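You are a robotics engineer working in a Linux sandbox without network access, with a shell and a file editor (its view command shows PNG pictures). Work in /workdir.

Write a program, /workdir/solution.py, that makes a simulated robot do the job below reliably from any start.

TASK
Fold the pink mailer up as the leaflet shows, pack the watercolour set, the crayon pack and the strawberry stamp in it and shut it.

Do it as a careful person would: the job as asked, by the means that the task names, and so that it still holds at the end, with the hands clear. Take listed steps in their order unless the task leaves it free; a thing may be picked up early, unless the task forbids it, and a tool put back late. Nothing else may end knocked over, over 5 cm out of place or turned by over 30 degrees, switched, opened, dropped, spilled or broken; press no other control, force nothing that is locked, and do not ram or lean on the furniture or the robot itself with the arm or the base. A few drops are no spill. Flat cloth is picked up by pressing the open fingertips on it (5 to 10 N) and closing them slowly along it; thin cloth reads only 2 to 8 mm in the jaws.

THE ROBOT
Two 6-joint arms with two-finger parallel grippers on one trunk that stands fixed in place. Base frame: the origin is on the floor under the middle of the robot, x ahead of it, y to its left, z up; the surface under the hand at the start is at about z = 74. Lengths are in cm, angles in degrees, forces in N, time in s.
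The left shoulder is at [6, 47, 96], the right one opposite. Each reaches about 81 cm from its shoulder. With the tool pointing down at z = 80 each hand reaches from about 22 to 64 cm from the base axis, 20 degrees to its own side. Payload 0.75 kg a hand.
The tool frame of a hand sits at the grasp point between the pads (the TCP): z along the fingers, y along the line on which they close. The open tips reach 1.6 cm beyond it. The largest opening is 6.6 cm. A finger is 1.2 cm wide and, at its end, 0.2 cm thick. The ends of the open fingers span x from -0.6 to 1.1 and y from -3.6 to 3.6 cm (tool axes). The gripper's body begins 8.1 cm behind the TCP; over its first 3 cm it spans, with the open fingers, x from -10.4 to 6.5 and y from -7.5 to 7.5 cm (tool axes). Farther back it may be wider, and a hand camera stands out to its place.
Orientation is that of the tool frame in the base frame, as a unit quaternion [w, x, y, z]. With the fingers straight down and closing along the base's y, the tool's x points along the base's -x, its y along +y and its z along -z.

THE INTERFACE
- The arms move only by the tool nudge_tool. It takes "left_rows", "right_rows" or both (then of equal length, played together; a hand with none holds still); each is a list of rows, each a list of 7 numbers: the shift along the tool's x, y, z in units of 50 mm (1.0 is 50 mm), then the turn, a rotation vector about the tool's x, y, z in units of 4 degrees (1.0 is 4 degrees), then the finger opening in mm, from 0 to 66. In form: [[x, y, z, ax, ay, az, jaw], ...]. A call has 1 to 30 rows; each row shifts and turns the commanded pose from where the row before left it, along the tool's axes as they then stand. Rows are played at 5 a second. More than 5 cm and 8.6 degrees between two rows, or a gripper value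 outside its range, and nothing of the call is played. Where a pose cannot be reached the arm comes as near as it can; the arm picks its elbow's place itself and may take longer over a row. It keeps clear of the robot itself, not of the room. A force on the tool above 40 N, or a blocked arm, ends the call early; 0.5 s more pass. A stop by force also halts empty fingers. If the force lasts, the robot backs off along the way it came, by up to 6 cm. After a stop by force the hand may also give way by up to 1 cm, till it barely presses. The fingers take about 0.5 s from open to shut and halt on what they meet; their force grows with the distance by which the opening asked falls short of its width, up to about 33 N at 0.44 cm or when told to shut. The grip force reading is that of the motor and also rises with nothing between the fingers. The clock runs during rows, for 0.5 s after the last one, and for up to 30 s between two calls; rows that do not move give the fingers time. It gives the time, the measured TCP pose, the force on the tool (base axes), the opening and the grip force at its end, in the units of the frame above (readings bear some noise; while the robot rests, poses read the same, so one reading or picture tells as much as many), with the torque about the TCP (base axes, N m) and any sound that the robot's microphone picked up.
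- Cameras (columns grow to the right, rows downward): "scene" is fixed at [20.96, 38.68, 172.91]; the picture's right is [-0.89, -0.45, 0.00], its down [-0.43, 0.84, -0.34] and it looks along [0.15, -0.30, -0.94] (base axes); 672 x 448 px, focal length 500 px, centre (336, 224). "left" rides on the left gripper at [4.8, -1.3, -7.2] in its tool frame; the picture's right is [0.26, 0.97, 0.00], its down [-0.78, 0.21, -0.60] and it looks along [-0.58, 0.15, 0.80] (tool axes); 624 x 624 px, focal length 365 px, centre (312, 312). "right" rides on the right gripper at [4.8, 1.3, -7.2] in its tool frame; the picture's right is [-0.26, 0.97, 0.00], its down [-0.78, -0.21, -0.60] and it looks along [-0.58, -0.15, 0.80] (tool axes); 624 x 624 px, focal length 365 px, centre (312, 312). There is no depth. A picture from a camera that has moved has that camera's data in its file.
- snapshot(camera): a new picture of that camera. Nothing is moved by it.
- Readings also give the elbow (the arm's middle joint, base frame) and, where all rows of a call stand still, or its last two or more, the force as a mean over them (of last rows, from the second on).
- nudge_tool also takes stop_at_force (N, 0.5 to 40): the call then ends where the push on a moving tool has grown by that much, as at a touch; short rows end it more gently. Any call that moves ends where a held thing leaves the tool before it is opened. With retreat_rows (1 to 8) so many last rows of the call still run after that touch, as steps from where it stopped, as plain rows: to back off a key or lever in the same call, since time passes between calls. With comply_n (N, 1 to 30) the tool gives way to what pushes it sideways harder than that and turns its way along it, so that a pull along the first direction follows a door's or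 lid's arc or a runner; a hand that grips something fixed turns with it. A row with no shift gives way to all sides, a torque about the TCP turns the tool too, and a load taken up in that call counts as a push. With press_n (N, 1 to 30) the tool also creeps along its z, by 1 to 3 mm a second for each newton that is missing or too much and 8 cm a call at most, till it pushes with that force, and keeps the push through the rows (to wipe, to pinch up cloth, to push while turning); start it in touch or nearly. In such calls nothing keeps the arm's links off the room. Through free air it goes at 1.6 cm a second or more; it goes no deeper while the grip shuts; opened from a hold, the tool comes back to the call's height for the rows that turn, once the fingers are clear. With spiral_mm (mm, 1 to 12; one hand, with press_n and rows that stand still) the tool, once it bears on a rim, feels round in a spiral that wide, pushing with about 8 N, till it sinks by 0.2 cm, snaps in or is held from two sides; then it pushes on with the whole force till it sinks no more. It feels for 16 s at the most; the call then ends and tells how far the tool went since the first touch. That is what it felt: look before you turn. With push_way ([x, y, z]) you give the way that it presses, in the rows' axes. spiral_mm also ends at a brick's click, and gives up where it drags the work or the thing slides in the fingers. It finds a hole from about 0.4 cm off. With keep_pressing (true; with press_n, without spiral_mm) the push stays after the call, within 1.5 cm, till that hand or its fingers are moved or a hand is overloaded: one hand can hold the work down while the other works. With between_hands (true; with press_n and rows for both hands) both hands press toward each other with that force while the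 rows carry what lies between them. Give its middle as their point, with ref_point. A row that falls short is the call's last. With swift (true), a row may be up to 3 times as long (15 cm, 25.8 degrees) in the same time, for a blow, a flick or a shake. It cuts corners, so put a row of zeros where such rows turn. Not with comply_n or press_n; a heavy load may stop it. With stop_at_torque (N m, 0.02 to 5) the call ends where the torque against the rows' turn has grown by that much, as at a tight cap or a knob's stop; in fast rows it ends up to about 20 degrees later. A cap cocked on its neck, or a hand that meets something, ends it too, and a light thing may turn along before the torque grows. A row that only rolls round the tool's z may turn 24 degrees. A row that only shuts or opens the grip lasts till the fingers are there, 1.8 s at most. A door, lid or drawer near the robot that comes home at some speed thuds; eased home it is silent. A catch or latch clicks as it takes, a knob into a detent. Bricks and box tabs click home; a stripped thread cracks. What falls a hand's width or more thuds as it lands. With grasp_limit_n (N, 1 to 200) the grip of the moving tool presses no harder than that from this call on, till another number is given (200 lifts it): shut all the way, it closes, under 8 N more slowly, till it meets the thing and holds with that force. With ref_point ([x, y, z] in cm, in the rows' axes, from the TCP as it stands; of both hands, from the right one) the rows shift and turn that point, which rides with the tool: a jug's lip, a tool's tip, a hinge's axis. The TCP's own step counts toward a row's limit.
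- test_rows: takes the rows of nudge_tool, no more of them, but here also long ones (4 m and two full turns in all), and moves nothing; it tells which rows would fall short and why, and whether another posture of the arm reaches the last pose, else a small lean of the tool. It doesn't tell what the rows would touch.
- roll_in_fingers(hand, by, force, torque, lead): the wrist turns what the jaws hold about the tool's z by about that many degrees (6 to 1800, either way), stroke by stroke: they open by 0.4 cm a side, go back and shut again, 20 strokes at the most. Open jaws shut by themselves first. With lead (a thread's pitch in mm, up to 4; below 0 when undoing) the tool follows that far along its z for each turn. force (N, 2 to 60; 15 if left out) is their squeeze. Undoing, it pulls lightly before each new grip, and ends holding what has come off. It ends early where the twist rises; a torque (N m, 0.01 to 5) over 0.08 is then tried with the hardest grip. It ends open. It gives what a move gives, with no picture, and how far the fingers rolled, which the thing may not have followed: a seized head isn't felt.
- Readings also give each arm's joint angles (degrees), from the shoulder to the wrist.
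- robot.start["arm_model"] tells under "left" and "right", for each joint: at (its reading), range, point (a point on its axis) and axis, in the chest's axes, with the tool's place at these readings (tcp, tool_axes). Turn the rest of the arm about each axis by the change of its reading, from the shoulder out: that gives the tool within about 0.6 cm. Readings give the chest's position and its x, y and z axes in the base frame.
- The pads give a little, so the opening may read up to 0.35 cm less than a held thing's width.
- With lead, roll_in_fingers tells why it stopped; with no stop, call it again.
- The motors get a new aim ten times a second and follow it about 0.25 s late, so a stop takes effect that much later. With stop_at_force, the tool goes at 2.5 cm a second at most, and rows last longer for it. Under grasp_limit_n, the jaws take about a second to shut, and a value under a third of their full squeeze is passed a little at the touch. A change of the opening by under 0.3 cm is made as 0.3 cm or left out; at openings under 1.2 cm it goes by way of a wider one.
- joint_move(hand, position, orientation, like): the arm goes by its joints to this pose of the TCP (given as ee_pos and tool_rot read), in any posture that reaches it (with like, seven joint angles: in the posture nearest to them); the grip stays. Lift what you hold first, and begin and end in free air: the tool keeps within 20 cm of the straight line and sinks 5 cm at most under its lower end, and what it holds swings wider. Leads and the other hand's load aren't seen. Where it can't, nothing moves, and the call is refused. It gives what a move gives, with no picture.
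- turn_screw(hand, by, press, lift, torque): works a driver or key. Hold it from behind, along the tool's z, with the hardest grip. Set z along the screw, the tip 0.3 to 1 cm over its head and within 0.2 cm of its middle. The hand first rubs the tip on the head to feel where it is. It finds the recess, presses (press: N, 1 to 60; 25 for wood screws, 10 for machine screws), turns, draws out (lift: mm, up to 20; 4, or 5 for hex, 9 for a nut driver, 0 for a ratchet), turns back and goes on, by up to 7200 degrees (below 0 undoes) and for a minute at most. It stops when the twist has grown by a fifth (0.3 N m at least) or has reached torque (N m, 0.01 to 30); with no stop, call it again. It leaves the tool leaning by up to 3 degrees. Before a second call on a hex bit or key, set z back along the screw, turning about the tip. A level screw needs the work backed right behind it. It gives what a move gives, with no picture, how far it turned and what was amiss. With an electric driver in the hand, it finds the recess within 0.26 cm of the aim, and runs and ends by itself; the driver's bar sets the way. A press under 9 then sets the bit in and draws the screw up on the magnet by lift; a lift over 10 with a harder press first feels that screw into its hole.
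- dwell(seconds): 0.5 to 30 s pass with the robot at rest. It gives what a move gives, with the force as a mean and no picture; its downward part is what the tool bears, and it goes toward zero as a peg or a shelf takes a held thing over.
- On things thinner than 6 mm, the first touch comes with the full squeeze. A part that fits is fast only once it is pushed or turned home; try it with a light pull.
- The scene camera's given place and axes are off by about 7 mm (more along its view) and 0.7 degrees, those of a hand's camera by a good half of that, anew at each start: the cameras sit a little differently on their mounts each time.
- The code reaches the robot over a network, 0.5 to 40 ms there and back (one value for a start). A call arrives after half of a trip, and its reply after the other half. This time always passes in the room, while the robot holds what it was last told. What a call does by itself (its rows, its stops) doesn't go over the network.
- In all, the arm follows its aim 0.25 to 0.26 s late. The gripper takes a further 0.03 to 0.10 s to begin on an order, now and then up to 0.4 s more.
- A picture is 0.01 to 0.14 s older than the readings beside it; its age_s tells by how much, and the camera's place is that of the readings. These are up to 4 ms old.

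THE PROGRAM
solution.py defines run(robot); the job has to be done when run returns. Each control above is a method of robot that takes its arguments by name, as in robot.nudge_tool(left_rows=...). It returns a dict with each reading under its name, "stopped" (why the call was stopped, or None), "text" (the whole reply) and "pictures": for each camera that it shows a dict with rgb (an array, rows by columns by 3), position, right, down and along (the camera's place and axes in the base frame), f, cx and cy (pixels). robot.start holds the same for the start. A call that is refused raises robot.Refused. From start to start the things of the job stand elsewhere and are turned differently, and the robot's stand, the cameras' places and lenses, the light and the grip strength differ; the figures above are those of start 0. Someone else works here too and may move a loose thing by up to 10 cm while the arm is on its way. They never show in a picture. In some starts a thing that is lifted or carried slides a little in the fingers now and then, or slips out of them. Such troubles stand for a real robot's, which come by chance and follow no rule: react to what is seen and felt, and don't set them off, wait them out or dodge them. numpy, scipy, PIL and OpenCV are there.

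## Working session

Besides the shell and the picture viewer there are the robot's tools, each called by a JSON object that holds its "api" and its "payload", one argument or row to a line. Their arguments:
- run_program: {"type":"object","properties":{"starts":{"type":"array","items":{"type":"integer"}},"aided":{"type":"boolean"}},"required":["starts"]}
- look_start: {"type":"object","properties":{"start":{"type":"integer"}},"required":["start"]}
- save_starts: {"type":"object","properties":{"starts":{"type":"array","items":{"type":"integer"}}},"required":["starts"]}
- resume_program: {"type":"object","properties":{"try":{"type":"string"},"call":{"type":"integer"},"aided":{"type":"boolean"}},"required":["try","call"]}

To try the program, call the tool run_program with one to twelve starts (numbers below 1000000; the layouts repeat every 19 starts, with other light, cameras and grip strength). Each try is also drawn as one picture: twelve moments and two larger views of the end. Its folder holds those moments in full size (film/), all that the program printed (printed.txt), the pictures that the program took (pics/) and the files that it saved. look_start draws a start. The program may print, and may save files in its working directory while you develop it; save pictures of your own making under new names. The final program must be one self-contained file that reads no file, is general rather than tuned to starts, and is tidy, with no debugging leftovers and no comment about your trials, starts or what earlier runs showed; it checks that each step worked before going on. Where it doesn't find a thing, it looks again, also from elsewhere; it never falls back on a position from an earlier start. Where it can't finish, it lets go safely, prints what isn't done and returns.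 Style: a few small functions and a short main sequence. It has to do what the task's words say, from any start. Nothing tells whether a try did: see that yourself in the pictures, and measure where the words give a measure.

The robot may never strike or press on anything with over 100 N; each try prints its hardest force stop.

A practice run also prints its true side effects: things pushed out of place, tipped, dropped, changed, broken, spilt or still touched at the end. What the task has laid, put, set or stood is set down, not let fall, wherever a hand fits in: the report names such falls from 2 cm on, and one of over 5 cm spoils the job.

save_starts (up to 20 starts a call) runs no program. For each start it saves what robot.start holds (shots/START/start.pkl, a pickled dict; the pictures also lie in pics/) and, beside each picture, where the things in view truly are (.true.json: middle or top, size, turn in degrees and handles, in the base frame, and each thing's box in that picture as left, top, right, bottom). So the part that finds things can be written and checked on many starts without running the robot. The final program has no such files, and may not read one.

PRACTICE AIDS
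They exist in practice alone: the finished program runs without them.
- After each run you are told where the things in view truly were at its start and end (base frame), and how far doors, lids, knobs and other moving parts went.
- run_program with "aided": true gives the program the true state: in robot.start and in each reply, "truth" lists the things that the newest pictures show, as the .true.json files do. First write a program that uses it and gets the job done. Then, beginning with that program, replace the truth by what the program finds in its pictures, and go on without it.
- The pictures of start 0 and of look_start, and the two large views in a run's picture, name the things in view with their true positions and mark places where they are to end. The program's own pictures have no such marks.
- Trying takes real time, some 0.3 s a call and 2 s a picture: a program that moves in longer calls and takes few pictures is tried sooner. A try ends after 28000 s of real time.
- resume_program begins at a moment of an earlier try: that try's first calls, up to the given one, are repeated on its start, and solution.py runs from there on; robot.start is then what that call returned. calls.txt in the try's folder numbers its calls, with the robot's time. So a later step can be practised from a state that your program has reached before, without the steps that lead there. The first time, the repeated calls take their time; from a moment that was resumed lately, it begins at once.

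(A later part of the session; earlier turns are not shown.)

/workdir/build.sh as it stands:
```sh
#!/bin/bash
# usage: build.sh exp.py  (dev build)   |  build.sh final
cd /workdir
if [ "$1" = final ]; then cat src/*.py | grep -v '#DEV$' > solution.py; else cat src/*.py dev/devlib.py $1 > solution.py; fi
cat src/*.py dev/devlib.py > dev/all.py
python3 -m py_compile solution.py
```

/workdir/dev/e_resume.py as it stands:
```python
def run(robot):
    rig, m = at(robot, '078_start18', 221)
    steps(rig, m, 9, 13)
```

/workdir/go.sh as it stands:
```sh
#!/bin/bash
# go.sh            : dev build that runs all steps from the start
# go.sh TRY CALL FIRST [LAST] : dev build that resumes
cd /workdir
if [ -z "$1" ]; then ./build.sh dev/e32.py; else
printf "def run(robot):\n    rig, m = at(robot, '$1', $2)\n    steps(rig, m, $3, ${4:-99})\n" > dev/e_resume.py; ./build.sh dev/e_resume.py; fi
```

```bash
cd /workdir && cat src/e_fold.py
```

```text
# ---------------------------------------------------------------- holding and moving the mailer

CLEAR_OF_LID = -1.5  # u at which an upright hand's camera misses the lid
FRICTION = 0.55  # of card on the table
TOLERANCE = (1.3, 1.3, 4.5)  # of the mailer's place


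def take_hold(rig, arm, free, contact, step):
    """Bring a hand through poses in free air and on into touch, unless it's there already."""
    if np.linalg.norm(contact[-1].p - arm.goal().p) > 1.5:
        back_off(rig, arm)
        rig.approach({arm: free})
        rig.move({arm: contact}, step)


def hold(rig, arm, mailer, spot, lean=45, jaw=20):
    """Press the mailer on the table at (u, v), the hand leaning out to its own side."""
    pose = mailer.touch((*spot, CARD), leaning(-90 * arm.side, lean), X * arm.side, jaw, 0, -10 * Z)
    take_hold(rig, arm, [*way_out(arm, pose)[::-1], pose.shifted(Z)], [pose.shifted(0), pose], 0.5)


def hold_bottom(rig, arm, mailer):
    hold(rig, arm, mailer, (-0.6, -4.5 + 2 * arm.side), 32, 52)


def on_ears(mailer, height, jaw, load=0, shift=0):
    """The pose with the left hand's fingers lying across the two left ears."""
    return mailer.touch((shift - 0.15, 8.6 - load / 25, height), leaning(-93, 72), X, jaw, 0, -load * Z)


def hold_ears(rig, mailer):
    """Draw the left ears down, so that front and back wall stand upright."""
    path = (6.8, OPEN), (6.5, OPEN, 3), (6.2, 48, 5), (5.8, 32, 7), (5.5, 22, 6)
    take_hold(rig, rig.left, [on_ears(mailer, 13, OPEN).backed(5), on_ears(mailer, 8, OPEN)],
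              [on_ears(mailer, *point) for point in path], 0.3)


def bear_down(rig, arm, mailer, load=10):
    """Lay the fingers across a side wall and press on it."""
    def across(height, push=0):
        return mailer.touch((-2.5, 8.5 * arm.side, height), leaning(-90 * arm.side, 60), X * arm.side, 20, 0, -push * Z)

    take_hold(rig, arm, [across(10).backed(8), across(7.5)], [across(6.3), across(6, load), across(6, load)], 0.7)


def astride(arm, mailer, height, jaw, load=0):
    """The pose with the fingers on both sides of a wall: the right hand's on the right wall, the left's on the front wall."""
    spot, across = ((CLEAR_OF_LID, -10.45), -Y) if arm.side < 0 else ((-7, 4.5), X)
    return mailer.touch((*spot, height), -Z, across, jaw, 0, -load * Z)


def grip_wall(rig, arm, mailer):
    """Take a wall in the hand and hold the mailer down by it."""
    above, around = astride(arm, mailer, 10, 40), astride(arm, mailer, 4.5, 40)
    take_hold(rig, arm, [above.shifted(vec(-4, -6, 4) if arm.side < 0 else 4 * Y + 4 * Z), above],
              [around, *[around._replace(jaw=SHUT)] * 3, astride(arm, mailer, 4.5, SHUT, 10 if arm.side < 0 else 3)], 1)


def carry(rig, mailer, goal):
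    """Slide the mailer to (x, y, yaw) by its right wall or, where that is unfinished or out of reach, by its front wall."""
    by_right = "front" not in mailer.loose and rig.right.joints(*astride(rig.right, mailer, 11, 40)[:2]) is not None
    arm = rig.right if by_right else rig.left
    let_go(rig, rig.other(arm))
    grip_wall(rig, arm, mailer)
    rig.move({arm: [astride(arm, mailer, 4.5, SHUT, 3)]})
    mailer.state.update(zip(PLACE, goal))
    rig.move({arm: [astride(arm, mailer, 4.5, SHUT, load) for load in (3, 10 if by_right else 3)]})
    if not by_right:
        let_go(rig, arm)


def slide(rig, mailer, goal, load=7):
    """Slide the mailer to (x, y, yaw) with both hands' fingertips, each on the first spot that it can follow."""
    def dragging(arm, spot):
        frames = (mailer.but(dict(zip(PLACE, place))).frame() for place in places)
        points = np.array([origin + turn @ vec(spot[0], spot[1] * arm.side, CARD - TABLE) for origin, turn in frames])
        headings = np.degrees(np.arctan2(points[:, 1] - 47 * arm.side, points[:, 0] - 30))
        return [Mailer(0, 0, 0).touch(point, leaning(heading, 42), level(heading + 90), 12, 0,
                                      load * (FRICTION * way / max(np.linalg.norm(way), 0.1) - Z))
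                for point, heading, way in zip(points, headings, np.gradient(points, axis=0))]

    spots = [(1, 15)] if mailer.state["back"] > 15 else [(9, 14), (2, 16), (12, 7), (21, 7), (-3, 22)]
    places = np.linspace([mailer.state[name] for name in PLACE], goal, 7)
    paths = {arm: max((dragging(arm, spot) for spot in spots), key=lambda path: all(map(arm.at_ease, path)))
             for arm in rig.arms}
    back_off(rig, *rig.arms)
    rig.approach({arm: [*way_out(arm, path[0])[::-1], path[0].shifted(Z)] for arm, path in paths.items()})
    rig.move({arm: [path[0].shifted(0), path[0]._replace(push=-load * Z)] for arm, path in paths.items()}, 0.5)
    rig.move(paths)
    where(rig, mailer, "slid")  #DEV
    mailer.state.update(zip(PLACE, goal))
    let_go(rig, *rig.arms)


def bring(rig, mailer, goal):
    """See to it that the mailer lies at (x, y, yaw)."""
    for _ in range(5):
        if np.all(np.abs(np.subtract([mailer.state[name] for name in PLACE], goal)) < TOLERANCE):
            return
        (slide if mailer.state["outer", -1] < 15 else carry)(rig, mailer, goal)
        look(rig, mailer)
    raise Trouble("the mailer doesn't slide into place")


# ---------------------------------------------------------------- folding

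class Lever:
    """Poses in which the trailing finger of an open hand pries up a panel by its edge."""

    def __init__(self, mailer, name, edge, aside=0, finger=1):
        _, hinge, axis, _ = PANELS[name]
        self.mailer, self.out, self.finger = mailer, np.cross(Z, axis), finger
        self.start = max(mailer.state[name], 0)
        self.radius = (vec(*edge, 0) - hinge) @ self.out
        self.hinge = vec(*edge, 0) - self.radius * self.out
        self.fingers = rot(self.out, aside) @ (-cos(8) * Z - sin(8) * self.out)

    def at(self, angle, below=0.0, squeeze=0.0, down=0.0, off=0.0):
        """With the edge at this angle, the fingertip lower than it and `off` farther out, squeezing along the panel."""
        way, normal = cos(angle) * self.out + sin(angle) * Z, cos(angle) * Z - sin(angle) * self.out
        point = self.hinge + self.radius * way + below * self.fingers + off * self.out
        lift = 2 * normal if squeeze and not down else 0
        return self.mailer.touch(point, self.fingers, self.out * self.finger, OPEN, self.finger, lift - squeeze * way - down * Z)

    def pry(self, rig, arm, end):
        """Take up the edge and raise it. Off the table only the friction of a hard squeeze can do that."""
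        start = self.start if self.start > 6 else 0
        below, held = min(self.radius * sin(start), 1.5), rig.other(arm).goal()
        down, squeeze = (4, 8) if below < 0.6 else (0, 5)
        rig.approach({arm: [self.at(start, -12, off=-3), self.at(start, -3, off=-0.5),
                            self.at(start, min(below, self.radius * sin(start) - 1.2), off=1)]})
        stroke = [self.at(start, below, 0, down, 0.7), self.at(start, below, squeeze, down)] + [
            self.at(angle, below, np.interp(angle, (45, 80), (squeeze, 1))) for angle in np.linspace(start, end, 13)[1:]]
        rig.move({arm: stroke, rig.other(arm): [held._replace(push=held.push * Z - pose.push * (0.25, 0.25, 0))
                                                for pose in stroke]}, 0.4)
        rig.wait(2)

    def leave(self, rig, arm, angle):
        """Let the panel spring back from this angle and go up."""
        rig.move({arm: [self.at(0.8 * angle, 1), self.at(0.5 * angle, 1, off=1), self.at(0.5 * angle, -3, off=0.5),
                        self.at(0.5 * angle, -10, off=-3)]})


def pry_wing(rig, arm, mailer):
    """Pry the left wing up, to serve as a handle for the lid and the back wall."""
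    lever = Lever(mailer, ("wing", 1), (20.5, 15.53))
    end = 40 if lever.start < 8 else 85
    hold(rig, rig.right, mailer, (19.5, -7.5))
    lever.pry(rig, arm, end)
    lever.leave(rig, arm, end)


def swing_back_wall(rig, arm, mailer, angle=148):
    """Take the left wing and swing the lid with the back wall up to this angle."""
    start, wing, lid = mailer.state["back"], max(mailer.state["wing", 1], 14), mailer.state["lid"]

    def grip(back, jaw=SHUT, lead=0, bend=0):
        left = np.interp(back, (start, start + 55), (1, 0))
        swung = mailer.but({"back": back, "lid": lid * left, ("wing", 1): wing * left + bend})
        pose = swung.pinch(("wing", 1), (22, 14), -Y, Z, jaw)
        return pose._replace(tool=rot(mailer.frame()[1][:, 1], lead) @ pose.tool)

    hold(rig, rig.right, mailer, (4.5, -19))
    rig.approach({arm: [grip(start, 40).backed(10), grip(start, 40).backed(4)]})
    rig.move({arm: [grip(start, 40), *[grip(start)] * 3]})
    rig.move({arm: [grip(back, SHUT, -8) for back in np.linspace(start, angle, 20)[1:]]}, 0.8)
    rig.wait(6)
    rest, wing = 0.55 * angle, wing * (angle < 120)
    rig.move({arm: [grip(back) for back in np.linspace(angle, rest + 20, 6)]})
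    if not wing:  # the handle isn't needed any more: bend it flat again, out of the side flap's way
        rig.move({arm: [grip(rest + 20, bend=bend) for bend in (-14, -28)]})
        rig.wait(2)
    rig.move({arm: [grip(rest), grip(rest, 45), grip(rest, 45).backed(8)]})
    mailer.state.update({"back": rest, "lid": 4, ("wing", 1): 16 if wing else 4})


def start_back_wall(rig, arm, mailer):
    swing_back_wall(rig, arm, mailer, 105)


def pry_front_wall(rig, arm, mailer):
    lever = Lever(mailer, "front", (-13.3, -3.5))
    end = 40 if lever.start < 8 else 85
    hold(rig, rig.right, mailer, (2, -6.5))
    lever.pry(rig, arm, end)
    lever.leave(rig, arm, end)


def push_front_wall(rig, arm, mailer):
    """Push the front wall so far over that it stays upright."""
    lever = Lever(mailer, "front", (-13.3, -2.3), 21)
    hold(rig, rig.right, mailer, (2.5, -9.5))
    lever.pry(rig, arm, 143)
    rig.wait(4)
    rig.move({arm: [lever.at(angle, 1.5) for angle in (120, 100, 80, 65)] + [lever.at(65, -7)]})
    mailer.state.update({"front": 84, ("front ear", 1): -9, ("front ear", -1): -9})


def turn_ear(rig, arm, mailer, wall, angle=148):
    """Push an ear round its crease with one finger of the open hand, well past square."""
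    ear, end = (wall + " ear", arm.side), 1 if wall == "back" else -1

    def push(turned, off=0.4):
        state = {ear: turned, wall: np.interp(turned, (0, 90), (mailer.state[wall], 90))}
        turn, shift = mailer.but({**dict.fromkeys(PLACE, 0), **state}).placements()[ear]
        point = shift + turn @ vec(8.8 * end, 14.8 * arm.side, -off) - TABLE * Z
        heading = arm.side * np.interp(turned, (-20, 0, 40, 140), (-78, -92, -92, -84 + 8 * end))
        lean = 42 if wall == "back" else np.interp(turned, (-20, 60), (22, 42))
        return mailer.touch(point, leaning(heading, lean), level(heading - 90), OPEN, -arm.side * end)

    start, off = (0, 3) if wall == "back" else (-20, 3.5)  # pushing the front wall over bends its ears outward
    if mailer.state[ear] > 45:
        start, off = 35, 1.5
    rig.approach({arm: [push(start, off).backed(10), push(start, off)]})
    rig.move({arm: [push(turned) for turned in np.linspace(start, angle, 13)]}, 0.8)
    rig.wait(4)
    rig.move({arm: [push(turned) for turned in np.linspace(angle, 70, 6)] + [push(70).backed(10)]})
    mailer.state[ear] = 82


def turn_ears(rig, arm, mailer):
    hold_bottom(rig, rig.other(arm), mailer)
    for wall in ("front", "back"):
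        if mailer.state[wall + " ear", arm.side] < EAR_IN:
            turn_ear(rig, arm, mailer, wall)


def push_ears(rig, arm, mailer):
    """Nudge both ears of a side in with the open hand, lest they stand over the side flap."""
    def beside(v, w=3.4):
        return mailer.touch((0, v * arm.side, w), leaning(0, 13), X * arm.side, 34)

    rig.approach({arm: [beside(18, 11), beside(14.5)]})
    rig.move({arm: [beside(9.4), beside(9.4), beside(13), beside(18, 11)]}, 0.7)


def hold_for_flap(rig, arm, mailer):
    if arm is rig.right:
        hold_bottom(rig, rig.left, mailer)
    else:
        grip_wall(rig, rig.right, mailer)


def kink_flap(rig, arm, mailer):
    """Pry up the inner wall at the end of a side flap, so that its edge stays off the table."""
    lever = Lever(mailer, ("inner", arm.side), (-1, 24.87 * arm.side), 0, arm.side)
    hold_for_flap(rig, arm, mailer)
    lever.pry(rig, arm, 55)
    lever.leave(rig, arm, 55)
    mailer.state["inner", arm.side] = 20


def lift_flap(rig, arm, mailer):
    """Slip the lower finger of the open hand under a side flap and stand it up."""
    def under(angle, radius=11.5):
        point = -1, arm.side * (HALF_WIDTH + radius * cos(angle)), 0.25 + radius * sin(angle)
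        return mailer.touch(point, leaning(-90 * arm.side, np.interp(angle, (0, 40), (44, 55))), Y, OPEN, arm.side)

    hold_for_flap(rig, arm, mailer)
    if arm is rig.left:  # holding these ears down may have spread them
        push_ears(rig, arm, mailer)
        truth(rig, "ears", None)  #DEV
    rig.approach({arm: [under(30, 21), under(5, 15.2)]})
    rig.move({arm: [under(0, 14.6), under(0, 12.6)]}, 0.5)
    rig.move({arm: [under(angle) for angle in range(10, 91, 10)]}, 0.7)
    rig.wait(2)
    rig.move({arm: [under(80), under(60), under(40, 14), under(40, 22)]})
    mailer.state["outer", arm.side] = 36


def seat_tabs(rig, arm, mailer, pose):
    """Squeeze a rolled wall, then draw it down through a light grip, till its tabs click."""
    heard = rig.clicks
    for squeeze, shift in ((6, -0.45), (6, 0.45), (5, 0), (8, 0)):
        rig.move({arm: [pose(9.8, 1.7, 0, 13), *[pose(10.45, 1.7, 0, SHUT)] * 3]}, 0.3)
        truth(rig, "squeezed", arm); where(rig, rig.m, "", arm)  #DEV
        with suppress(Trouble):
            rig.move({arm: [pose(10.45, 1.7, 0, SHUT)] * 2 + [pose(10.45, 0.7, 0, SHUT)._replace(push=-2 * squeeze * Z)] * 3},
                     0.2, grasp_limit_n=squeeze)
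        truth(rig, "seated", arm); where(rig, rig.m, "", arm)  #DEV
        if rig.clicks == heard and arm is rig.right:  # front or back wall leans and is in the way: hold them otherwise
            lifted = [rig.left.goal().shifted(Z), on_ears(mailer, 6.5, 22, 0, shift)]
            rig.move({rig.left: [*lifted, on_ears(mailer, 5.5, 22, 7, shift)]}, 0.3)
        rig.move({arm: [pose(9.7, 0.7, 0, 15)] * 2}, grasp_limit_n=200)
        if rig.clicks > heard:
            return


def roll_over(rig, arm, mailer):
    """One finger rolls the inner wall over the ears and pushes its foot home; the other keeps the outer wall upright."""
    s = arm.side

    def pose(v, w, lean, jaw):  # v and w are those of the leading fingertip
        return mailer.touch((CLEAR_OF_LID, v * s, w), leaning(-90 * s, lean), -Y, jaw, s)

    def poses(*path):
        return [pose(*point) for point in path]

    if mailer.state["top", s] + mailer.state["inner", s] > 75:  # it has been rolled and has sprung back
        rig.approach({arm: poses((20, 15, 28, 66), (14, 8.6, 28, 66))})
        rig.move({arm: poses((9, 8.4, 28, 66), (7.2, 8, 26, 56))}, 0.5)
    else:
        rig.approach({arm: poses((26, 15, 16, 30), (25.5, 5, 16, 30))})
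        rig.move({arm: poses((22.5, 5.2, 16, 40), (19.5, 7, 19, 55), (16.5, 8.6, 22, 66))}, 0.8)
        if globals().get("VERBOSE"): truth(rig, "up", None); where(rig, mailer, "")  #DEV
        rig.move({arm: poses((13, 9.6, 26, 66), (10.3, 9.7, 26, 66), (8.8, 9.2, 24, 60), (7.8, 8, 20, 50))}, 0.5)
    if globals().get("VERBOSE"): truth(rig, "over", None); where(rig, mailer, "")  #DEV
    rig.move({arm: poses((7.6, 6.6, 15, 42), (7.7, 5.2, 10, 37), (7.8, 4, 5, 35), (7.4, 1.3, 0, 38))}, 0.5)
    mailer.state.update({("outer", s): 52, ("top", s): 45, ("inner", s): 65})
    truth(rig, "low", arm); where(rig, mailer, "", arm)  #DEV
    seat_tabs(rig, arm, mailer, pose)
    rig.move({arm: poses((7.3, 1.6, 3, 42), (7.3, 3.6, 10, 46), (6.8, 6, 22, 58), (7, 8.8, 26, 66), (9, 12, 26, 66))}, 0.7)


def roll_side(rig, arm, mailer):
    """Make a side wall; it holds once its tabs have clicked."""
    s, heard = arm.side, rig.clicks
    if arm is rig.right:
        hold_ears(rig, mailer)
    else:
        grip_wall(rig, rig.right, mailer)
    if globals().get("VERBOSE"): truth(rig, "held", None); where(rig, mailer, "")  #DEV
    if mailer.state["outer", s] > 80:  # its tabs stick halfway
        bear_down(rig, arm, mailer, 14)
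        back_off(rig, arm)
    if rig.clicks == heard:
        roll_over(rig, arm, mailer)
    if rig.clicks > heard:
        locked = {"front": 88, "back": 88, **{(name, s): 90 for name in ("outer", "top", "inner", "front ear", "back ear")}}
        mailer.state.update({**locked, ("tabs", s): 2})
        mailer.loose = [name for name in mailer.loose if name not in locked]
        bear_down(rig, arm, mailer, 14)
    back_off(rig, arm)
```

```bash
cd /workdir && cat src/g_shut.py src/h_main.py; tail -40 runs/092_start27/log.txt
```

```text
# ---------------------------------------------------------------- shutting

def crease_tuck(rig, arm, mailer, angle=112):
    """Pinch the tuck flap from the side and roll it over."""
    def grip(turned, jaw=SHUT):
        return mailer.but({"tuck": turned}).pinch("tuck", (29.1, 8.3 * arm.side), level(-100 * arm.side), Z * arm.side, jaw)

    start, rest = mailer.state["tuck"], 0.52 * angle
    bear_down(rig, rig.other(arm), mailer)
    rig.approach({arm: [grip(start, 50).backed(12), grip(start, 50).backed(5)]})
    rig.move({arm: [grip(start, 50), *[grip(start)] * 3]})
    rig.move({arm: [grip(turned) for turned in np.linspace(start, angle, 9)]})
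    rig.wait(2)
    rig.move({arm: [grip(turned) for turned in np.linspace(angle, rest, 4)] + [grip(rest, 40), grip(rest, 40).backed(10)]})
    mailer.state["tuck"] = rest


def fold_wing(rig, arm, mailer, angle=168):
    """Push a wing round with the front finger till the jaws squeeze it against the lid."""
    s = arm.side

    def push(turned, off=0.15):
        turn, shift = mailer.but({**dict.fromkeys(PLACE, 0), ("wing", s): turned}).placements()["wing", s]
        point = shift + turn @ vec(18.8, 14 * s, -off * (turned < 140)) - TABLE * Z
        return mailer.touch(point, leaning(-90 * s, 78), -X * s, np.interp(turned, (110, 180), (OPEN, 5)), s)

    start = np.clip(mailer.state["wing", s] - 10, 0, 70)
    bear_down(rig, rig.other(arm), mailer)
    rig.approach({arm: [push(start, 2).backed(12), push(start, 2).backed(4)]})
    rig.move({arm: [push(start, 2)] + [push(turned) for turned in np.linspace(start, angle, 14)]}, 0.7)
    rig.wait(4)
    rig.move({arm: [push(turned) for turned in np.linspace(angle, 80, 7)] + [push(80).backed(10)]})
    mailer.state["wing", s] = 92


def close_lid(rig, arm, mailer):
    """Squeeze the corner of lid and tuck flap from the side, lead the flap in behind the front wall and press the lid home."""
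    s, inward = arm.side, -arm.side * mailer.frame()[1][:, 1]

    def corner(lid, tuck, off=0.0, load=0.0):
        placed = mailer.but({"lid": lid, "tuck": tuck}).placements()
        on_flap, apex, on_lid = (placed[name][1] + placed[name][0] @ vec(u, 7.3 * s, 0)
                                 for name, u in (("tuck", 29.5), ("lid", 26.15), ("lid", 22.8)))
        into = unit(on_flap + on_lid - 2 * apex)
        tool = axes(cos(23) * inward + sin(23) * into, (on_flap - on_lid) * s)
        return Pose((on_flap + on_lid) / 2 - off * into - tool @ vec(-0.35, 0, 1.6), tool,
                    min(10 * np.linalg.norm(on_flap - on_lid), OPEN), -load * Z)

    def on_top(height, load=0):
        return mailer.touch((-2.5, 7.3 * s, height), leaning(-90 * s, 58), -X * s, OPEN, -s, (0, 0, -load))

    lid, tuck = mailer.state["lid"], mailer.state["tuck"]
    let_go(rig, rig.other(arm))
    rig.approach({arm: [corner(lid, tuck, 2).backed(8), corner(lid, tuck, 1.5)]})
    rig.move({arm: [corner(lid, tuck), corner(lid, 80, 0, 1.5), corner(lid + 3, 100, 0, 3), corner(lid + 8, 113, 0, 3)]}, 0.4)
    truth(rig, "wrapped", None); where(rig, mailer, rig.reply.get("right_finger_force"), arm)  #DEV
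    rig.move({arm: [corner(angle, 113, 0, 2.5) for angle in np.linspace(lid + 8, 50, 6)]}, 0.6)
    truth(rig, "over", None); where(rig, mailer, rig.reply.get("right_finger_force"), arm)  #DEV
    rig.move({arm: [corner(angle, 115, 0, 2.5)._replace(jaw=27) for angle in (50, 50, 50, 60, 72)]}, 0.5, grasp_limit_n=6)
    truth(rig, "in", None); where(rig, mailer, "", arm)  #DEV
    rig.move({arm: [on_top(9.2, 1.5)]}, 0.4, grasp_limit_n=200)
    truth(rig, "taken", None); where(rig, mailer, "", arm)  #DEV
    rig.move({arm: [on_top(7.1, 2), on_top(7, 7)]}, 0.4)
    rig.wait(8)
    truth(rig, "pressed", None); where(rig, mailer, "", arm)  #DEV
    rig.move({arm: [on_top(7.3), on_top(10), on_top(16).backed(8)]})
    mailer.state.update(lid=90, tuck=90)


# ---------------------------------------------------------------- the job

EAR_IN = 62
# Places (x, y, yaw) of the mailer at which both hands reach what they need.
FOR_WING, FOR_WALLS, FOR_RIGHT, FOR_LEFT = (28.5, 12.5, -6), (41, 12.5, -1), (35, 11.5, -6), (42, 0.5, 15)
FOR_PACKING, FOR_LID = (32, 0, 25), (39, 0, 0)

# Where, with which hand, what to do, and how far which creases have to stay folded after it.
FOLDING = (
    (FOR_WING, "left", pry_wing, {("wing", 1): 38}),
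    (FOR_WING, "left", start_back_wall, {"back": 28}),
    (FOR_WALLS, "left", pry_front_wall, {"front": 12}),
    (FOR_WALLS, "left", push_front_wall, {"front": 74}),
    (FOR_WALLS, "left", swing_back_wall, {"back": 70}),
    (FOR_WALLS, "left", turn_ears, {("front ear", 1): EAR_IN, ("back ear", 1): EAR_IN}),
    (FOR_WALLS, "right", turn_ears, {("front ear", -1): EAR_IN, ("back ear", -1): EAR_IN}),
    (FOR_RIGHT, "right", kink_flap, {("inner", -1): 11}),
    (FOR_RIGHT, "right", lift_flap, {("outer", -1): 18}),
    (FOR_RIGHT, "right", roll_side, {("outer", -1): 80, ("inner", -1): 80, ("tabs", -1): 2}),
    (FOR_LEFT, "left", kink_flap, {("inner", 1): 11}),
    (FOR_LEFT, "left", lift_flap, {("outer", 1): 18}),
    (FOR_LEFT, "left", roll_side, {("outer", 1): 80, ("inner", 1): 80, ("tabs", 1): 2}))
SHUTTING = (
    (FOR_LID, "left", fold_wing, {("wing", 1): 84}),
    (FOR_LID, "right", crease_tuck, {"tuck": 45}),
    (FOR_LID, "right", fold_wing, {("wing", -1): 84}),
    (FOR_LID, "right", close_lid, {"lid": 84}))


def fold(rig, mailer, place, hand, action, wanted):
    """Do one step of the leaflet, again if need be, till the cameras show that it holds."""
    arm = getattr(rig, hand)
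    rig.left.vigour = rig.right.vigour = 1.0
    for tries in range(5):
        if all(mailer.state[name] >= angle for name, angle in wanted.items()):
            return
        if tries == 4:
            raise Trouble(f"{action.__name__.replace('_', ' ')} with the {hand} hand doesn't work")
        with attempt(rig):
            bring(rig, mailer, place)
            back_off(rig, arm)
            action(rig, arm, mailer)
            park(rig, arm)
        look(rig, mailer, *wanted)


def run(robot):
    rig, left_to_do = Rig(robot), "folding, packing and shutting"
    try:
        mailer = get_ready(rig)
        for step in FOLDING:
            fold(rig, mailer, *step)
        left_to_do = "packing and shutting"
        for thing in THINGS:
            pack(rig, mailer, thing)
        left_to_do = "shutting"
        for step in SHUTTING:
            fold(rig, mailer, *step)
        print("The mailer is folded, packed and shut.")
    except (Trouble, robot.Refused) as trouble:
        print(f"Not done: {left_to_do}, because {trouble}")
    with suppress(Trouble, robot.Refused):
        let_go(rig, *rig.arms)
AT ('090_start27', 214) 0.4
resumed from state 214 at call 214
== 9 roll_side from call 214
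[held] #219 x=35.8 y=11.6 yaw=-5 front=90 back=88 lid=5 Lfe=88 Lbe=82 Rfe=86 Rbe=82
  () l miss [0.3 0.  0.2] 1deg F [-12.   5.  22.] w 2.02 r miss [ 0.  -0.2  0.1] 1deg F [ 4. -0. -2.] w 6.59
[up] #223 x=35.8 y=11.5 yaw=-5 front=91 back=88 lid=5 Lfe=89 Lbe=84 Rfe=88 Rbe=86 Ro=57 Rt=3 Ri=22
  () l miss [ 0.3 -0.1  0.2] 1deg F [-6.  4. 21.] w 1.98 r miss [ 0.3  0.1 -0. ] 1deg F [-6. -9.  2.] w 6.34
[over] #225 x=35.8 y=11.5 yaw=-5 front=91 back=88 lid=5 Lfe=90 Lbe=84 Rfe=90 Rbe=90 Ro=90 Rt=36 Ri=40
  () l miss [ 0.3 -0.1  0.2] 1deg F [-5.  3. 20.] w 1.94 r miss [0.5 0.2 0.2] 0deg F [ -7. -14.   4.] w 4.9
[low] #227 x=35.8 y=11.6 yaw=-5 front=91 back=88 lid=5 Lfe=90 Lbe=84 Rbe=90 Ro=90 Rt=99 Ri=51
  () r miss [ 0.9 -0.   0.7] 1deg F [-10. -25.  10.] w 3.67
[squeezed] #229 x=35.8 y=11.9 yaw=-6 front=91 back=88 lid=5 Lfe=95 Lbe=88 Rbe=90 Ro=90 Rt=73 Ri=100
  () r miss [0.6 0.4 0.5] 1deg F [ 7. 12. -4.] w 1.44
[seated] #231 x=35.7 y=11.7 yaw=-7 front=91 back=88 lid=5 Lfe=93 Lbe=85 Rbe=90 Ro=90 Rt=71 Ri=104
  () r miss [ 0.3  0.1 -0.6] 0deg F [ 3.  6. 21.] w 1.58
[squeezed] #235 x=35.8 y=11.8 yaw=-6 front=91 back=84 lid=5 Lfe=92 Lbe=81 Rbe=90 Ro=90 Rt=69 Ri=111
  () r miss [ 0.6  0.  -0.3] 0deg F [  7.  10. -11.] w 0.86
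[seated] #237 x=35.7 y=11.7 yaw=-7 front=91 back=84 lid=5 Lfe=91 Lbe=81 Rbe=90 Ro=90 Rt=70 Ri=110
  () r miss [ 0.4 -0.1 -0.5] 0deg F [ 4.  8. 21.] w 0.9
[squeezed] #241 x=35.8 y=11.8 yaw=-7 front=91 back=85 lid=5 Lfe=92 Lbe=87 Rbe=90 Ro=90 Rt=72 Ri=108
  () r miss [ 0.6 -0.  -0.4] 1deg F [ 5.  6. -5.] w 0.86
[seated] #243 x=35.8 y=11.8 yaw=-7 front=91 back=85 lid=5 Lfe=91 Lbe=86 Rbe=90 Ro=90 Rt=78 Ri=102
  () r miss [ 0.4 -0.1 -0.6] 1deg F [ 8. 13. 22.] w 0.94
[squeezed] #247 x=35.9 y=11.8 yaw=-7 front=91 back=84 lid=5 Lfe=95 Lbe=81 Rbe=90 Ro=90 Rt=78 Ri=102
  () r miss [ 0.7  0.  -0.4] 1deg F [ 4.  6. -5.] w 0.86
[seated] #249 x=35.8 y=11.6 yaw=-8 front=91 back=84 lid=5 Lfe=93 Lbe=81 Rbe=90 Ro=90 Rt=78 Ri=102
  () r miss [ 0.3 -0.1 -0.6] 1deg F [-2. -4. 30.] w 0.9
[look] #256 t=705 x=35.4(!35.9) y=11.8 yaw=-7 front=94 back=81 lid=9 Lfe=88(!93) Lbe=92(!81) Rfe=86 Rbe=82 Ro=88 Rt=44(!78) Ri=65(!101) e=0.99
[held] #257 x=35.9 y=11.6 yaw=-8 front=91 back=84 lid=5 Lfe=93 Lbe=81 Ro=90 Rt=78 Ri=101
  () l miss [-0.  -0.3  0.6] 0deg F [-7.  4. 29.] w 2.38 r miss [0.3 0.1 0.2] 1deg F [-11.   1.  -5.] w 6.59
  SOUND 260 heard: click, click
[look] #269 t=743 x=35.6 y=11.9 yaw=-7 Lfe=90 Lbe=92(!81) e=0.95
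END
```

```bash
cd /workdir && ./go.sh && cat dev/e32.py && cat src/f_pack.py
```

```text
def run(robot):
    if 'DRY' in globals():
        rig, m = restore(robot, '/workdir/runs/017_start5/ck_ready.pkl')
        park(rig, *rig.arms); NOTES.clear()
    else:
        rig = Rig(Counted(robot)); m = rig.m = get_ready(rig)
    steps(rig, m)
_T = {'w': (52.5, -29.1, -86), 'c': (43.7, -30, -81), 's': (59, -28.2, -79)}
_seat = seat_tabs
class _V:
    def __init__(s, *a): pass
def _find(rig, arm, m, th): x, y, h = _T[th.name[0]]; return vec(x, y, 76.5), h
DRY_STUBS = dict(View=_V, find=_find, inspect=lambda rig, arm, th, top, t: _find(None, None, None, th), locate=lambda v, th, g, *a: (g, 0, 1), slippage=lambda *a: 0, items=lambda *a: None, seat_tabs=lambda rig, *a: (_seat(rig, *a), setattr(rig, 'clicks', rig.clicks + 2)))
DRY_LOOK = {('wing', 1): [22, 48], 'back': [44, 79], 'front': [17, 85]}


# ---------------------------------------------------------------- packing

BOARD = TABLE + 0.9
HANDY = vec(42, -26, 0)  # where the right hand works with the most room
BESIDE = vec(36, -24, TABLE + 9)  # on the way from the board to the mailer


class Hue(NamedTuple):
    middle: float
    spread: float
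    strength: float  # the least saturation at the middle
    glow: float = 40  # the least brightness


class Thing(NamedTuple):
    name: str
    size: tuple  # length, width, height
    hue: Hue
    patch: tuple  # size of what shows that hue
    spot: tuple  # u, v and the heading of its length in the mailer
    aside: float = 0  # lowered this far to the left of its spot, it nudges its neighbour along


RED, YELLOW, GREEN, BLUE = Hue(2, 35, 0.55, 105), Hue(58, 26, 0.3), Hue(125, 90, 0.45), Hue(219, 35, 0.55)
# The things lie close together in the middle, for the lid's wings need the room along the side walls.
THINGS = (Thing("watercolour set", (11, 5, 1.6), BLUE, (11, 5, 1.6), (0, -4.1, 0)),
          Thing("crayon pack", (9.2, 5.4, 1.7), YELLOW, (9.2, 5.4, 1.7), (0, 1, 0), 1.8),
          Thing("strawberry stamp", (4.5, 4.5, 1.8), RED, (2.6, 2.6, 0), (-1.9, 5.8, -90), 1))


def hue_plan(view, hue, middle, reach, scale):
    """Seen from above at the height of `middle`: 1 on what has this hue, 0 on other print, glare and the robot, else below 0."""
    h, s, v = cv2.split(cv2.cvtColor(view.plan(view.rgb, middle[2], middle, reach, scale).astype(np.float32), cv2.COLOR_RGB2HSV))
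    own = (s * (1 - np.abs(wrap(h - hue.middle)) / hue.spread) > hue.strength) & (v > hue.glow)
    own = cv2.morphologyEx(own.astype(np.uint8), cv2.MORPH_CLOSE, np.ones((int(0.8 * scale) * 2 + 1,) * 2))
    return np.where(own, 1, np.where((s > 0.7) | (s < 0.12) | (v < 55), 0, -0.5)).astype(np.float32)


def locate(views, thing, guess, reach, headings=range(0, 180, 3), scale=8):
    """Seek a thing round a guess at its top's middle. Gives that point, its heading and how well it matches."""
    rim = 7
    plans = [hue_plan(view, thing.hue, guess, reach + rim, scale) for view in views]
    box = np.array([(a, b, c) for a in (-0.5, 0.5) for b in (-0.5, 0.5) for c in (0, -1)]) * thing.patch
    best = guess, 0, 0
    for heading in headings:
        match, area = 0, 0
        for view, plan in zip(views, plans):
            rays = guess + box @ rot(Z, heading).T - view.place
            corners = view.place + rays * (guess[2] - view.place[2]) / rays[:, 2:] - guess + rim
            shape = np.zeros((2 * rim * scale + 1,) * 2, np.float32)
            cv2.fillConvexPoly(shape, cv2.convexHull(np.round(corners[:, 1::-1] * scale * 8).astype(np.int32)), 1, shift=3)
            halo = cv2.dilate(shape, np.ones((scale + 1,) * 2)) - shape
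            match, area = match + cv2.matchTemplate(plan, shape - 0.5 * halo, cv2.TM_CCORR), area + shape.sum()
        _, score, _, (column, row) = cv2.minMaxLoc(match)
        if score / area > best[2]:
            best = guess + vec(row / scale - reach, column / scale - reach, 0), heading, score / area
    return best


def inside(mailer, point):
    origin, turn = mailer.frame()
    return np.all(np.abs(turn.T @ (point - origin))[:2] < (HALF_DEPTH, HALF_WIDTH))


def find(rig, arm, mailer, thing):
    """Where a thing lies outside the mailer, roughly: the scene camera looks first, then the hand's from several places."""
    for place in (None, (34, -24), (34, -40), (48, -32), (46, -22)):
        if place:
            rig.approach({arm: [Pose(vec(*place, 104), axes(leaning(0, 25), Y), OPEN)] * 2})
        top, heading, match = locate([View(rig, place and arm)], thing, vec(42, -15, BOARD + thing.size[2]), 40,
                                     range(0, 180, 10), 3)
        print("find", thing.name, top.round(1), heading, round(match, 2))  #DEV
        if match > 0.28 and not inside(mailer, top):
            return top, heading
    raise Trouble(f"the {thing.name} isn't in view")


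def inspect(rig, arm, thing, guess, turned):
    """From close by: the middle of the thing's top and its heading."""
    matches = {}
    for height, aside in ((14, -1), (11, 5), (7, 2)):
        rig.approach({arm: [holding(guess + (height - thing.size[2]) * Z + aside * level(turned), turned, OPEN)] * 2})
        view = View(rig, arm)
        matches[view] = locate([view], thing, guess, 4, range(0, 180, 10), 4)[2]
    views = [view for view, match in matches.items() if match >= 0.75 * max(matches.values())]  # without glare
    top, heading, match = locate(views, thing, guess, 4)
    print("inspect", top.round(2), heading, round(match, 2), np.round(list(matches.values()), 2))  #DEV
    if match < 0.4:
        raise Trouble(f"the {thing.name} isn't where it seemed to be")
    if thing.hue == RED:  # the berry is printed off the middle and askew; its leaves tell how
        berry, leaves = (np.argwhere(hue_plan(views[-1], hue, top, 2.5, 10) > 0.5) / 10 - 2.5 for hue in (RED, GREEN))
        if min(len(berry), len(leaves)) > 30:
            way = leaves.mean(0) - berry.mean(0)
            top, heading = top + vec(*berry.mean(0) + 0.28 * way, 0), np.degrees(np.arctan2(way[1], way[0])) - 109
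    beside = top + np.outer((-1, 1), level(heading + 90)) * (thing.size[1] / 2 + 0.9) - thing.size[2] * Z
    red, _, blue = (sample(views[-1].rgb[..., i], views[-1].project(beside)) for i in range(3))
    return vec(*top[:2], (TABLE if np.all(blue > red) else BOARD) + thing.size[2]), heading


def holding(foot, heading, jaw):
    """The upright pose that holds a thing whose underside has its middle at `foot`."""
    return Pose(foot + 1.85 * Z - 0.7 * level(heading), axes(-Z, level(heading - 90)), jaw)


def grasp_heading(arm, thing, top, heading):
    """The best way round for the hand to take a thing, clear of the robot and the mailer; None if there is none."""
    options = []
    for turned in heading + np.arange(0, 360, 90 if thing.size[0] == thing.size[1] else 180):
        pose = holding(top - thing.size[2] * Z, turned, OPEN)
        if arm.at_ease(pose):
            options.append(((HAND_OUTLINE @ pose.tool[1]).max(), turned))
    return min(options)[1] if options else None


def drag_closer(rig, arm, thing, top, heading):
    """Reach over a thing and draw it, with both fingertips behind it, to where the hand can take it."""
    way = unit((HANDY - top) * (1, 0.3, 0))
    distance = next((d for d in range(15) if grasp_heading(arm, thing, top + way * d, heading) is not None), 15)
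    x, y, _ = top - way * (max(np.abs(way @ rot(Z, heading)) @ thing.size / 2, 3) + 2.3)
    short = max(CHEST + 2.2 - x, 0)  # where the robot's front leaves no room behind it, the tips bear on its top
    point = x + short, y, BOARD - TABLE + np.interp(short, (0, 1.2), (0.7, thing.size[2] - 0.45))
    start = Mailer(0, 0, 0).touch(point, -cos(34) * Z - sin(34) * way, Y - way[1] * way, 26)
    end = start.shifted(way * (distance + 3.5))
    rig.approach({arm: [start.backed(12), start.backed(3)]})
    rig.move({arm: [start, end, end.shifted(2 * Z - way), end.backed(12)]}, 0.5)
    park(rig, arm)


def pick(rig, arm, mailer, thing):
    """Find a thing, take it and lift it. Gives a picture of it in the jaws, or None if it had to be drawn closer first."""
    top, heading = find(rig, arm, mailer, thing)
    turned = grasp_heading(arm, thing, top, heading)
    if turned is not None:
        top, heading = inspect(rig, arm, thing, top, turned)
        turned = grasp_heading(arm, thing, top, heading)
    if turned is None:
        return drag_closer(rig, arm, thing, top, heading)
    grip = holding(top - thing.size[2] * Z, turned, OPEN)
    rig.approach({arm: [grip.shifted(7 * Z), grip.shifted(2.5 * Z)]})
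    rig.move({arm: [grip]}, 0.5)
    where(rig, rig.m, "around", arm)  #DEV
    rig.move({arm: [grip._replace(jaw=SHUT)] * 3})
    print("width", arm.width)  #DEV
    if abs(arm.width - thing.size[1]) > 0.5:
        raise Trouble(f"the fingers missed the {thing.name}")
    taken = View(rig, arm)
    rig.move({arm: [grip._replace(jaw=SHUT).shifted(8 * Z)]})
    return taken


def slippage(before, after, thing):
    """How far the print of a held thing has shifted along the tool's x between two pictures."""
    def colours(view, shift):
        p, tool = forward(view.arm.side, view.read + view.arm.offset)
        x, y = np.mgrid[-2:2:0.1, -1.8:1.8:0.1].reshape(2, -1)
        pixels = view.project(p + np.c_[x + 0.7 + shift, y, np.full_like(x, 1.85 - thing.size[2])] @ tool.T)
        rgb = np.array([sample(view.rgb[..., i], pixels) for i in range(3)])
        return (rgb - rgb.min(0)) / (np.ptp(rgb, axis=0) + 30)

    return min(np.arange(-2, 2.1, 0.1), key=lambda shift: np.abs(colours(after, shift) - colours(before, 0)).mean())


def put(rig, arm, mailer, thing, taken):
    """Set the thing in the jaws down on its spot in the mailer."""
    origin, turn = mailer.frame()
    u, v, heading = thing.spot + vec(0, 0, mailer.state["yaw"])
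    slid = 0

    def at(height, jaw=SHUT, aside=0, nearer=0):
        return holding(origin + turn @ vec(u - nearer, v + aside, height) - slid * level(heading), heading, jaw)

    rig.approach({arm: [holding(BESIDE, thing.spot[2], SHUT), at(9, nearer=2), at(8.5, SHUT, thing.aside, 1)]})
    slid = slippage(taken, View(rig, arm), thing)
    print("in hand", round(slid, 2), arm.width)  #DEV
    if arm.width < thing.size[1] - 0.5:
        raise Trouble(f"the {thing.name} has slipped out")
    rig.move({arm: [at(8, SHUT, thing.aside), at(0.7, SHUT, thing.aside), at(0.7), at(CARD - 0.15)]}, 0.5)
    where(rig, mailer, "down", arm)  #DEV
    height, jaw = arm.pose()[0][2] - at(0).p[2], min(10 * arm.width + 9, OPEN)
    rig.move({arm: [at(height), *[at(height, jaw)] * 3, at(8, jaw), at(9, OPEN, nearer=2)]})


def packed(rig, arm, mailer, thing):
    """Look into the mailer from above: does the thing lie in it?"""
    origin, turn = mailer.frame()
    above = Pose(origin + turn @ vec(-2.5, 0, 14), turn @ axes(leaning(0, 15), -Y), OPEN)
    rig.approach({arm: [above] * 2})
    top, _, match = locate([View(rig, arm)], thing, origin + (CARD + thing.size[2]) * Z, 10, range(0, 180, 6), 5)
    print("packed", (turn.T @ (top - origin)).round(1), round(match, 2)); items(rig, mailer)  #DEV
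    rig.move({arm: [above.shifted(vec(-2, -14, 2))]}, 2)
    return match > 0.35 and inside(mailer, top)


def pack(rig, mailer, thing):
    """Move a thing into the mailer, again if need be, till the hand's camera shows it there."""
    arm, carried, done = rig.right, False, False
    for _ in range(8):
        with attempt(rig):
            bring(rig, mailer, FOR_PACKING)
            let_go(rig, *rig.arms)
            taken = pick(rig, arm, mailer, thing)
            if taken:
                carried = True
                put(rig, arm, mailer, thing, taken)
        with attempt(rig):
            done = carried and packed(rig, arm, mailer, thing)
            park(rig, arm)
        look(rig, mailer)
        if done:
            return
    raise Trouble(f"the {thing.name} can't be packed")
```

{"api": "run_program", "payload": {
  "starts": [42,43,46,54,52,38,39,44,49,50,53,55],
  "aided": true
}}

```text
start 42: the program ran to its end; ended at 1246 s after 476 calls; force stops 1, the hardest at 40 N; side effects: none; picture: runs/093_start42/film.png
truly, at the start (base frame, cm): pink mailer middle [29.6, 2.8, 74.2], turned -62.0 degrees; watercolour set middle [38.8, -34.2, 75.7], turned -1.0 degrees; pink mailer inside top [29.9, 3.0, 74.3], turned -62.0 degrees; crayon pack middle [39.0, -43.0, 75.8], turned 4.0 degrees; strawberry stamp middle [38.6, -25.4, 75.8], turned 6.0 degrees; pink mailer front wall middle [20.7, -2.0, 74.1], turned to 0.0 degrees (shut 90.0, open 0.0); pink mailer right outer wall middle [36.4, -9.7, 74.2], turned to 0.0 degrees (shut 90.0, open 0.0); pink mailer right front ear middle [27.3, -13.8, 74.1], turned to -0.0 degrees (shut 90.0, open 0.0); pink mailer back wall middle [38.4, 7.6, 74.2], turned to -0.0 degrees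 (shut 90.0, open 0.0); pink mailer right wall top middle [38.1, -13.0, 74.2], turned to -0.0 degrees (shut 90.0, open 0.0); pink mailer right back ear middle [44.7, -4.3, 74.2], turned to -0.0 degrees (shut 90.0, open 0.0); pink mailer left outer wall middle [22.8, 15.4, 74.2], turned to -0.0 degrees (shut 90.0, open 0.0); pink mailer right inner wall middle [39.9, -16.2, 74.2], turned to -0.0 degrees (shut 90.0, open 0.0); pink mailer left back ear middle [31.8, 19.4, 74.2], turned to 0.0 degrees (shut 90.0, open 0.0); pink mailer left wall top middle [21.0, 18.6, 74.2], turned to -0.0 degrees (shut 90.0, open 0.0); pink mailer lid middle [47.1, 12.4, 74.2], turned to 0.0 degrees (shut 90.0, open 0.0)
truly, at the end (base frame, cm): prize board middle [38.6, -34.3, 74.4], turned 2.0 degrees; pink mailer right wall top middle [39.5, -10.6, 80.9], turned to 94.0 degrees (shut 90.0, open 0.0); pink mailer left wall top middle [38.1, 10.4, 80.9], turned to 94.3 degrees (shut 90.0, open 0.0); pink mailer right outer wall middle [39.5, -10.9, 77.6], turned to 89.6 degrees (shut 90.0, open 0.0); pink mailer left outer wall middle [38.1, 10.8, 77.6], turned to 89.6 degrees (shut 90.0, open 0.0); pink mailer right inner wall middle [39.4, -10.2, 77.6], turned to 85.4 degrees (shut 90.0, open 0.0); pink mailer right lid wing middle [39.4, -9.5, 78.2], turned to 94.4 degrees (shut 90.0, open 0.0); pink mailer left inner wall middle [38.1, 10.1, 77.5], turned to 85.1 degrees (shut 90.0, open 0.0); pink mailer left lid wing middle [38.2, 9.4, 78.2], turned to 94.5 degrees (shut 90.0, open 0.0)
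truly, parts that move: pink mailer front wall turns from 90 (shut) to 0 (open) degrees: 0 at the start, 0 to 152.2 on the way, 89.2 at the end; pink mailer right outer wall turns from 90 (shut) to 0 (open) degrees: 0 at the start, -6.7 to 90.4 on the way, 89.6 at the end; pink mailer right front ear turns from 90 (shut) to 0 (open) degrees: -0 at the start, -48.6 to 143.1 on the way, 89.6 at the end; pink mailer back wall turns from 90 (shut) to 0 (open) degrees: -0 at the start, -0 to 91.1 on the way, 91.1 at the end; pink mailer right wall top turns from 90 (shut) to 0 (open) degrees: -0 at the start, -0.8 to 99.5 on the way, 94 at the end; pink mailer right back ear turns from 90 (shut) to 0 (open) degrees: -0 at the start, -6.4 to 143.5 on the way, 89.6 at the end; pink mailer left outer wall turns from 90 (shut) to 0 (open) degrees: -0 at the start, -0.1 to 90.4 on the way, 89.6 at the end; pink mailer right inner wall turns from 90 (shut) to 0 (open) degrees: -0 at the start, -0.1 to 109 on the way, 85.4 at the end

start 43: the program ran to its end; ended at 1323 s after 507 calls; force stops 0; side effects: none; picture: runs/093_start43/film.png
truly, at the start (base frame, cm): pink mailer middle [31.0, 2.2, 74.1], turned -102.0 degrees; watercolour set middle [52.4, -29.1, 75.7], turned -86.0 degrees; pink mailer inside top [31.4, 2.1, 74.3], turned -102.0 degrees; crayon pack middle [43.7, -30.0, 75.7], turned -81.0 degrees; strawberry stamp middle [61.2, -28.2, 75.8], turned -79.0 degrees; pink mailer front wall middle [21.2, 4.4, 74.1], turned to 0.0 degrees (shut 90.0, open 0.0); prize board middle [52.4, -29.1, 74.4], turned -84.0 degrees; pink mailer left outer wall middle [34.1, 16.2, 74.1], turned to 0.0 degrees (shut 90.0, open 0.0); pink mailer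 back wall middle [40.9, 0.1, 74.1], turned to -0.0 degrees (shut 90.0, open 0.0); pink mailer left front ear middle [24.2, 17.5, 74.1], turned to -0.0 degrees (shut 90.0, open 0.0); pink mailer right inner wall middle [26.4, -18.9, 74.1], turned to 0.0 degrees (shut 90.0, open 0.0); pink mailer right back ear middle [37.9, -13.1, 74.1], turned to 0.0 degrees (shut 90.0, open 0.0); pink mailer left wall top middle [34.9, 19.8, 74.1], turned to 0.0 degrees (shut 90.0, open 0.0); pink mailer right outer wall middle [28.0, -11.7, 74.1], turned to 0.0 degrees (shut 90.0, open 0.0); pink mailer right front ear middle [18.5, -8.8, 74.1], turned to -0.0 degrees (shut 90.0, open 0.0); pink mailer right lid wing middle [48.0, -14.0, 74.1], turned to 0.0 degrees (shut 90.0, open 0.0)
truly, at the end (base frame, cm): prize board middle [52.4, -29.1, 74.4], turned -84.0 degrees; pink mailer right wall top middle [39.8, -10.7, 80.9], turned to 93.4 degrees (shut 90.0, open 0.0); pink mailer left wall top middle [39.3, 10.3, 80.9], turned to 94.6 degrees (shut 90.0, open 0.0); pink mailer right outer wall middle [39.8, -11.1, 77.6], turned to 89.6 degrees (shut 90.0, open 0.0); pink mailer right inner wall middle [39.8, -10.4, 77.6], turned to 86.0 degrees (shut 90.0, open 0.0); pink mailer right lid wing middle [39.8, -9.7, 78.2], turned to 94.3 degrees (shut 90.0, open 0.0); pink mailer left outer wall middle [39.2, 10.6, 77.6], turned to 89.6 degrees (shut 90.0, open 0.0); pink mailer left inner wall middle [39.3, 9.9, 77.5], turned to 84.8 degrees (shut 90.0, open 0.0); pink mailer left lid wing middle [39.3, 9.4, 78.2], turned to 91.3 degrees (shut 90.0, open 0.0)
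truly, parts that move: pink mailer front wall turns from 90 (shut) to 0 (open) degrees: 0 at the start, 0 to 151.3 on the way, 89.2 at the end; pink mailer left outer wall turns from 90 (shut) to 0 (open) degrees: 0 at the start, -0.2 to 90.4 on the way, 89.6 at the end; pink mailer back wall turns from 90 (shut) to 0 (open) degrees: -0 at the start, -0 to 91.1 on the way, 91.1 at the end; pink mailer left front ear turns from 90 (shut) to 0 (open) degrees: -0 at the start, -45 to 140.6 on the way, 89.6 at the end; pink mailer right inner wall turns from 90 (shut) to 0 (open) degrees: 0 at the start, 0 to 112.2 on the way, 86 at the end; pink mailer right back ear turns from 90 (shut) to 0 (open) degrees: 0 at the start, -4.5 to 144.1 on the way, 89.6 at the end; pink mailer left wall top turns from 90 (shut) to 0 (open) degrees: 0 at the start, 0 to 99 on the way, 94.6 at the end; pink mailer right outer wall turns from 90 (shut) to 0 (open) degrees: 0 at the start, -1.5 to 90.9 on the way, 89.6 at the end

start 46: the program ran to its end; ended at 1208 s after 465 calls; force stops 0; side effects: none; picture: runs/093_start46/film.png
truly, at the start (base frame, cm): pink mailer middle [27.8, 5.0, 74.2], turned -67.0 degrees; watercolour set middle [36.2, -31.0, 75.7], turned 138.0 degrees; pink mailer inside top [28.2, 5.1, 74.3], turned -67.0 degrees; crayon pack middle [41.8, -24.3, 75.8], turned 143.0 degrees; strawberry stamp middle [30.6, -37.8, 75.8], turned 145.0 degrees; pink mailer back wall middle [37.1, 8.9, 74.1], turned to 0.0 degrees (shut 90.0, open 0.0); pink mailer right back ear middle [42.2, -3.6, 74.1], turned to 0.0 degrees (shut 90.0, open 0.0); pink mailer right outer wall middle [33.4, -8.2, 74.2], turned to 0.0 degrees (shut 90.0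, open 0.0); pink mailer right wall top middle [34.8, -11.6, 74.2], turned to -0.0 degrees (shut 90.0, open 0.0); pink mailer lid middle [46.2, 12.7, 74.1], turned to -0.0 degrees (shut 90.0, open 0.0); pink mailer right lid wing middle [51.1, 1.4, 74.1], turned to 0.0 degrees (shut 90.0, open 0.0); pink mailer front wall middle [18.6, 1.1, 74.2], turned to -0.0 degrees (shut 90.0, open 0.0); pink mailer right inner wall middle [36.2, -15.0, 74.1], turned to -0.0 degrees (shut 90.0, open 0.0); pink mailer right front ear middle [23.9, -11.3, 74.2], turned to -0.0 degrees (shut 90.0, open 0.0); prize board middle [36.2, -31.0, 74.5], turned 140.0 degrees; pink mailer left back ear middle [31.8, 21.2, 74.1], turned to 0.0 degrees (shut 90.0, open 0.0)
truly, at the end (base frame, cm): prize board middle [33.7, -30.9, 74.4], turned 150.0 degrees; pink mailer right wall top middle [40.0, -11.2, 80.9], turned to 93.3 degrees (shut 90.0, open 0.0); pink mailer left wall top middle [39.3, 9.9, 80.9], turned to 94.2 degrees (shut 90.0, open 0.0); pink mailer right outer wall middle [40.1, -11.5, 77.6], turned to 89.6 degrees (shut 90.0, open 0.0); pink mailer right inner wall middle [40.0, -10.8, 77.6], turned to 86.1 degrees (shut 90.0, open 0.0); pink mailer right lid wing middle [40.0, -10.1, 78.2], turned to 94.5 degrees (shut 90.0, open 0.0); pink mailer left outer wall middle [39.3, 10.2, 77.6], turned to 89.6 degrees (shut 90.0, open 0.0); pink mailer left inner wall middle [39.3, 9.5, 77.5], turned to 85.1 degrees (shut 90.0, open 0.0); pink mailer left lid wing middle [39.3, 8.9, 78.2], turned to 94.2 degrees (shut 90.0, open 0.0)
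truly, parts that move: pink mailer back wall turns from 90 (shut) to 0 (open) degrees: 0 at the start, -0.1 to 91.1 on the way, 91.1 at the end; pink mailer right back ear turns from 90 (shut) to 0 (open) degrees: 0 at the start, -4.2 to 138.1 on the way, 89.6 at the end; pink mailer right outer wall turns from 90 (shut) to 0 (open) degrees: 0 at the start, -1.3 to 90.4 on the way, 89.6 at the end; pink mailer right wall top turns from 90 (shut) to 0 (open) degrees: -0 at the start, -1 to 99.1 on the way, 93.3 at the end; pink mailer lid turns from 90 (shut) to 0 (open) degrees: -0 at the start, -0 to 90.9 on the way, 90.9 at the end; pink mailer right lid wing turns from 90 (shut) to 0 (open) degrees: 0 at the start, -1 to 165.1 on the way, 94.5 at the end; pink mailer front wall turns from 90 (shut) to 0 (open) degrees: -0 at the start, -0 to 150.8 on the way, 89.2 at the end; pink mailer right inner wall turns from 90 (shut) to 0 (open) degrees: -0 at the start, -0 to 109.6 on the way, 86.1 at the end

start 54: the program ran to its end; ended at 1022 s after 403 calls; force stops 2, the hardest at 40 N; side effects: none; picture: runs/093_start54/film.png
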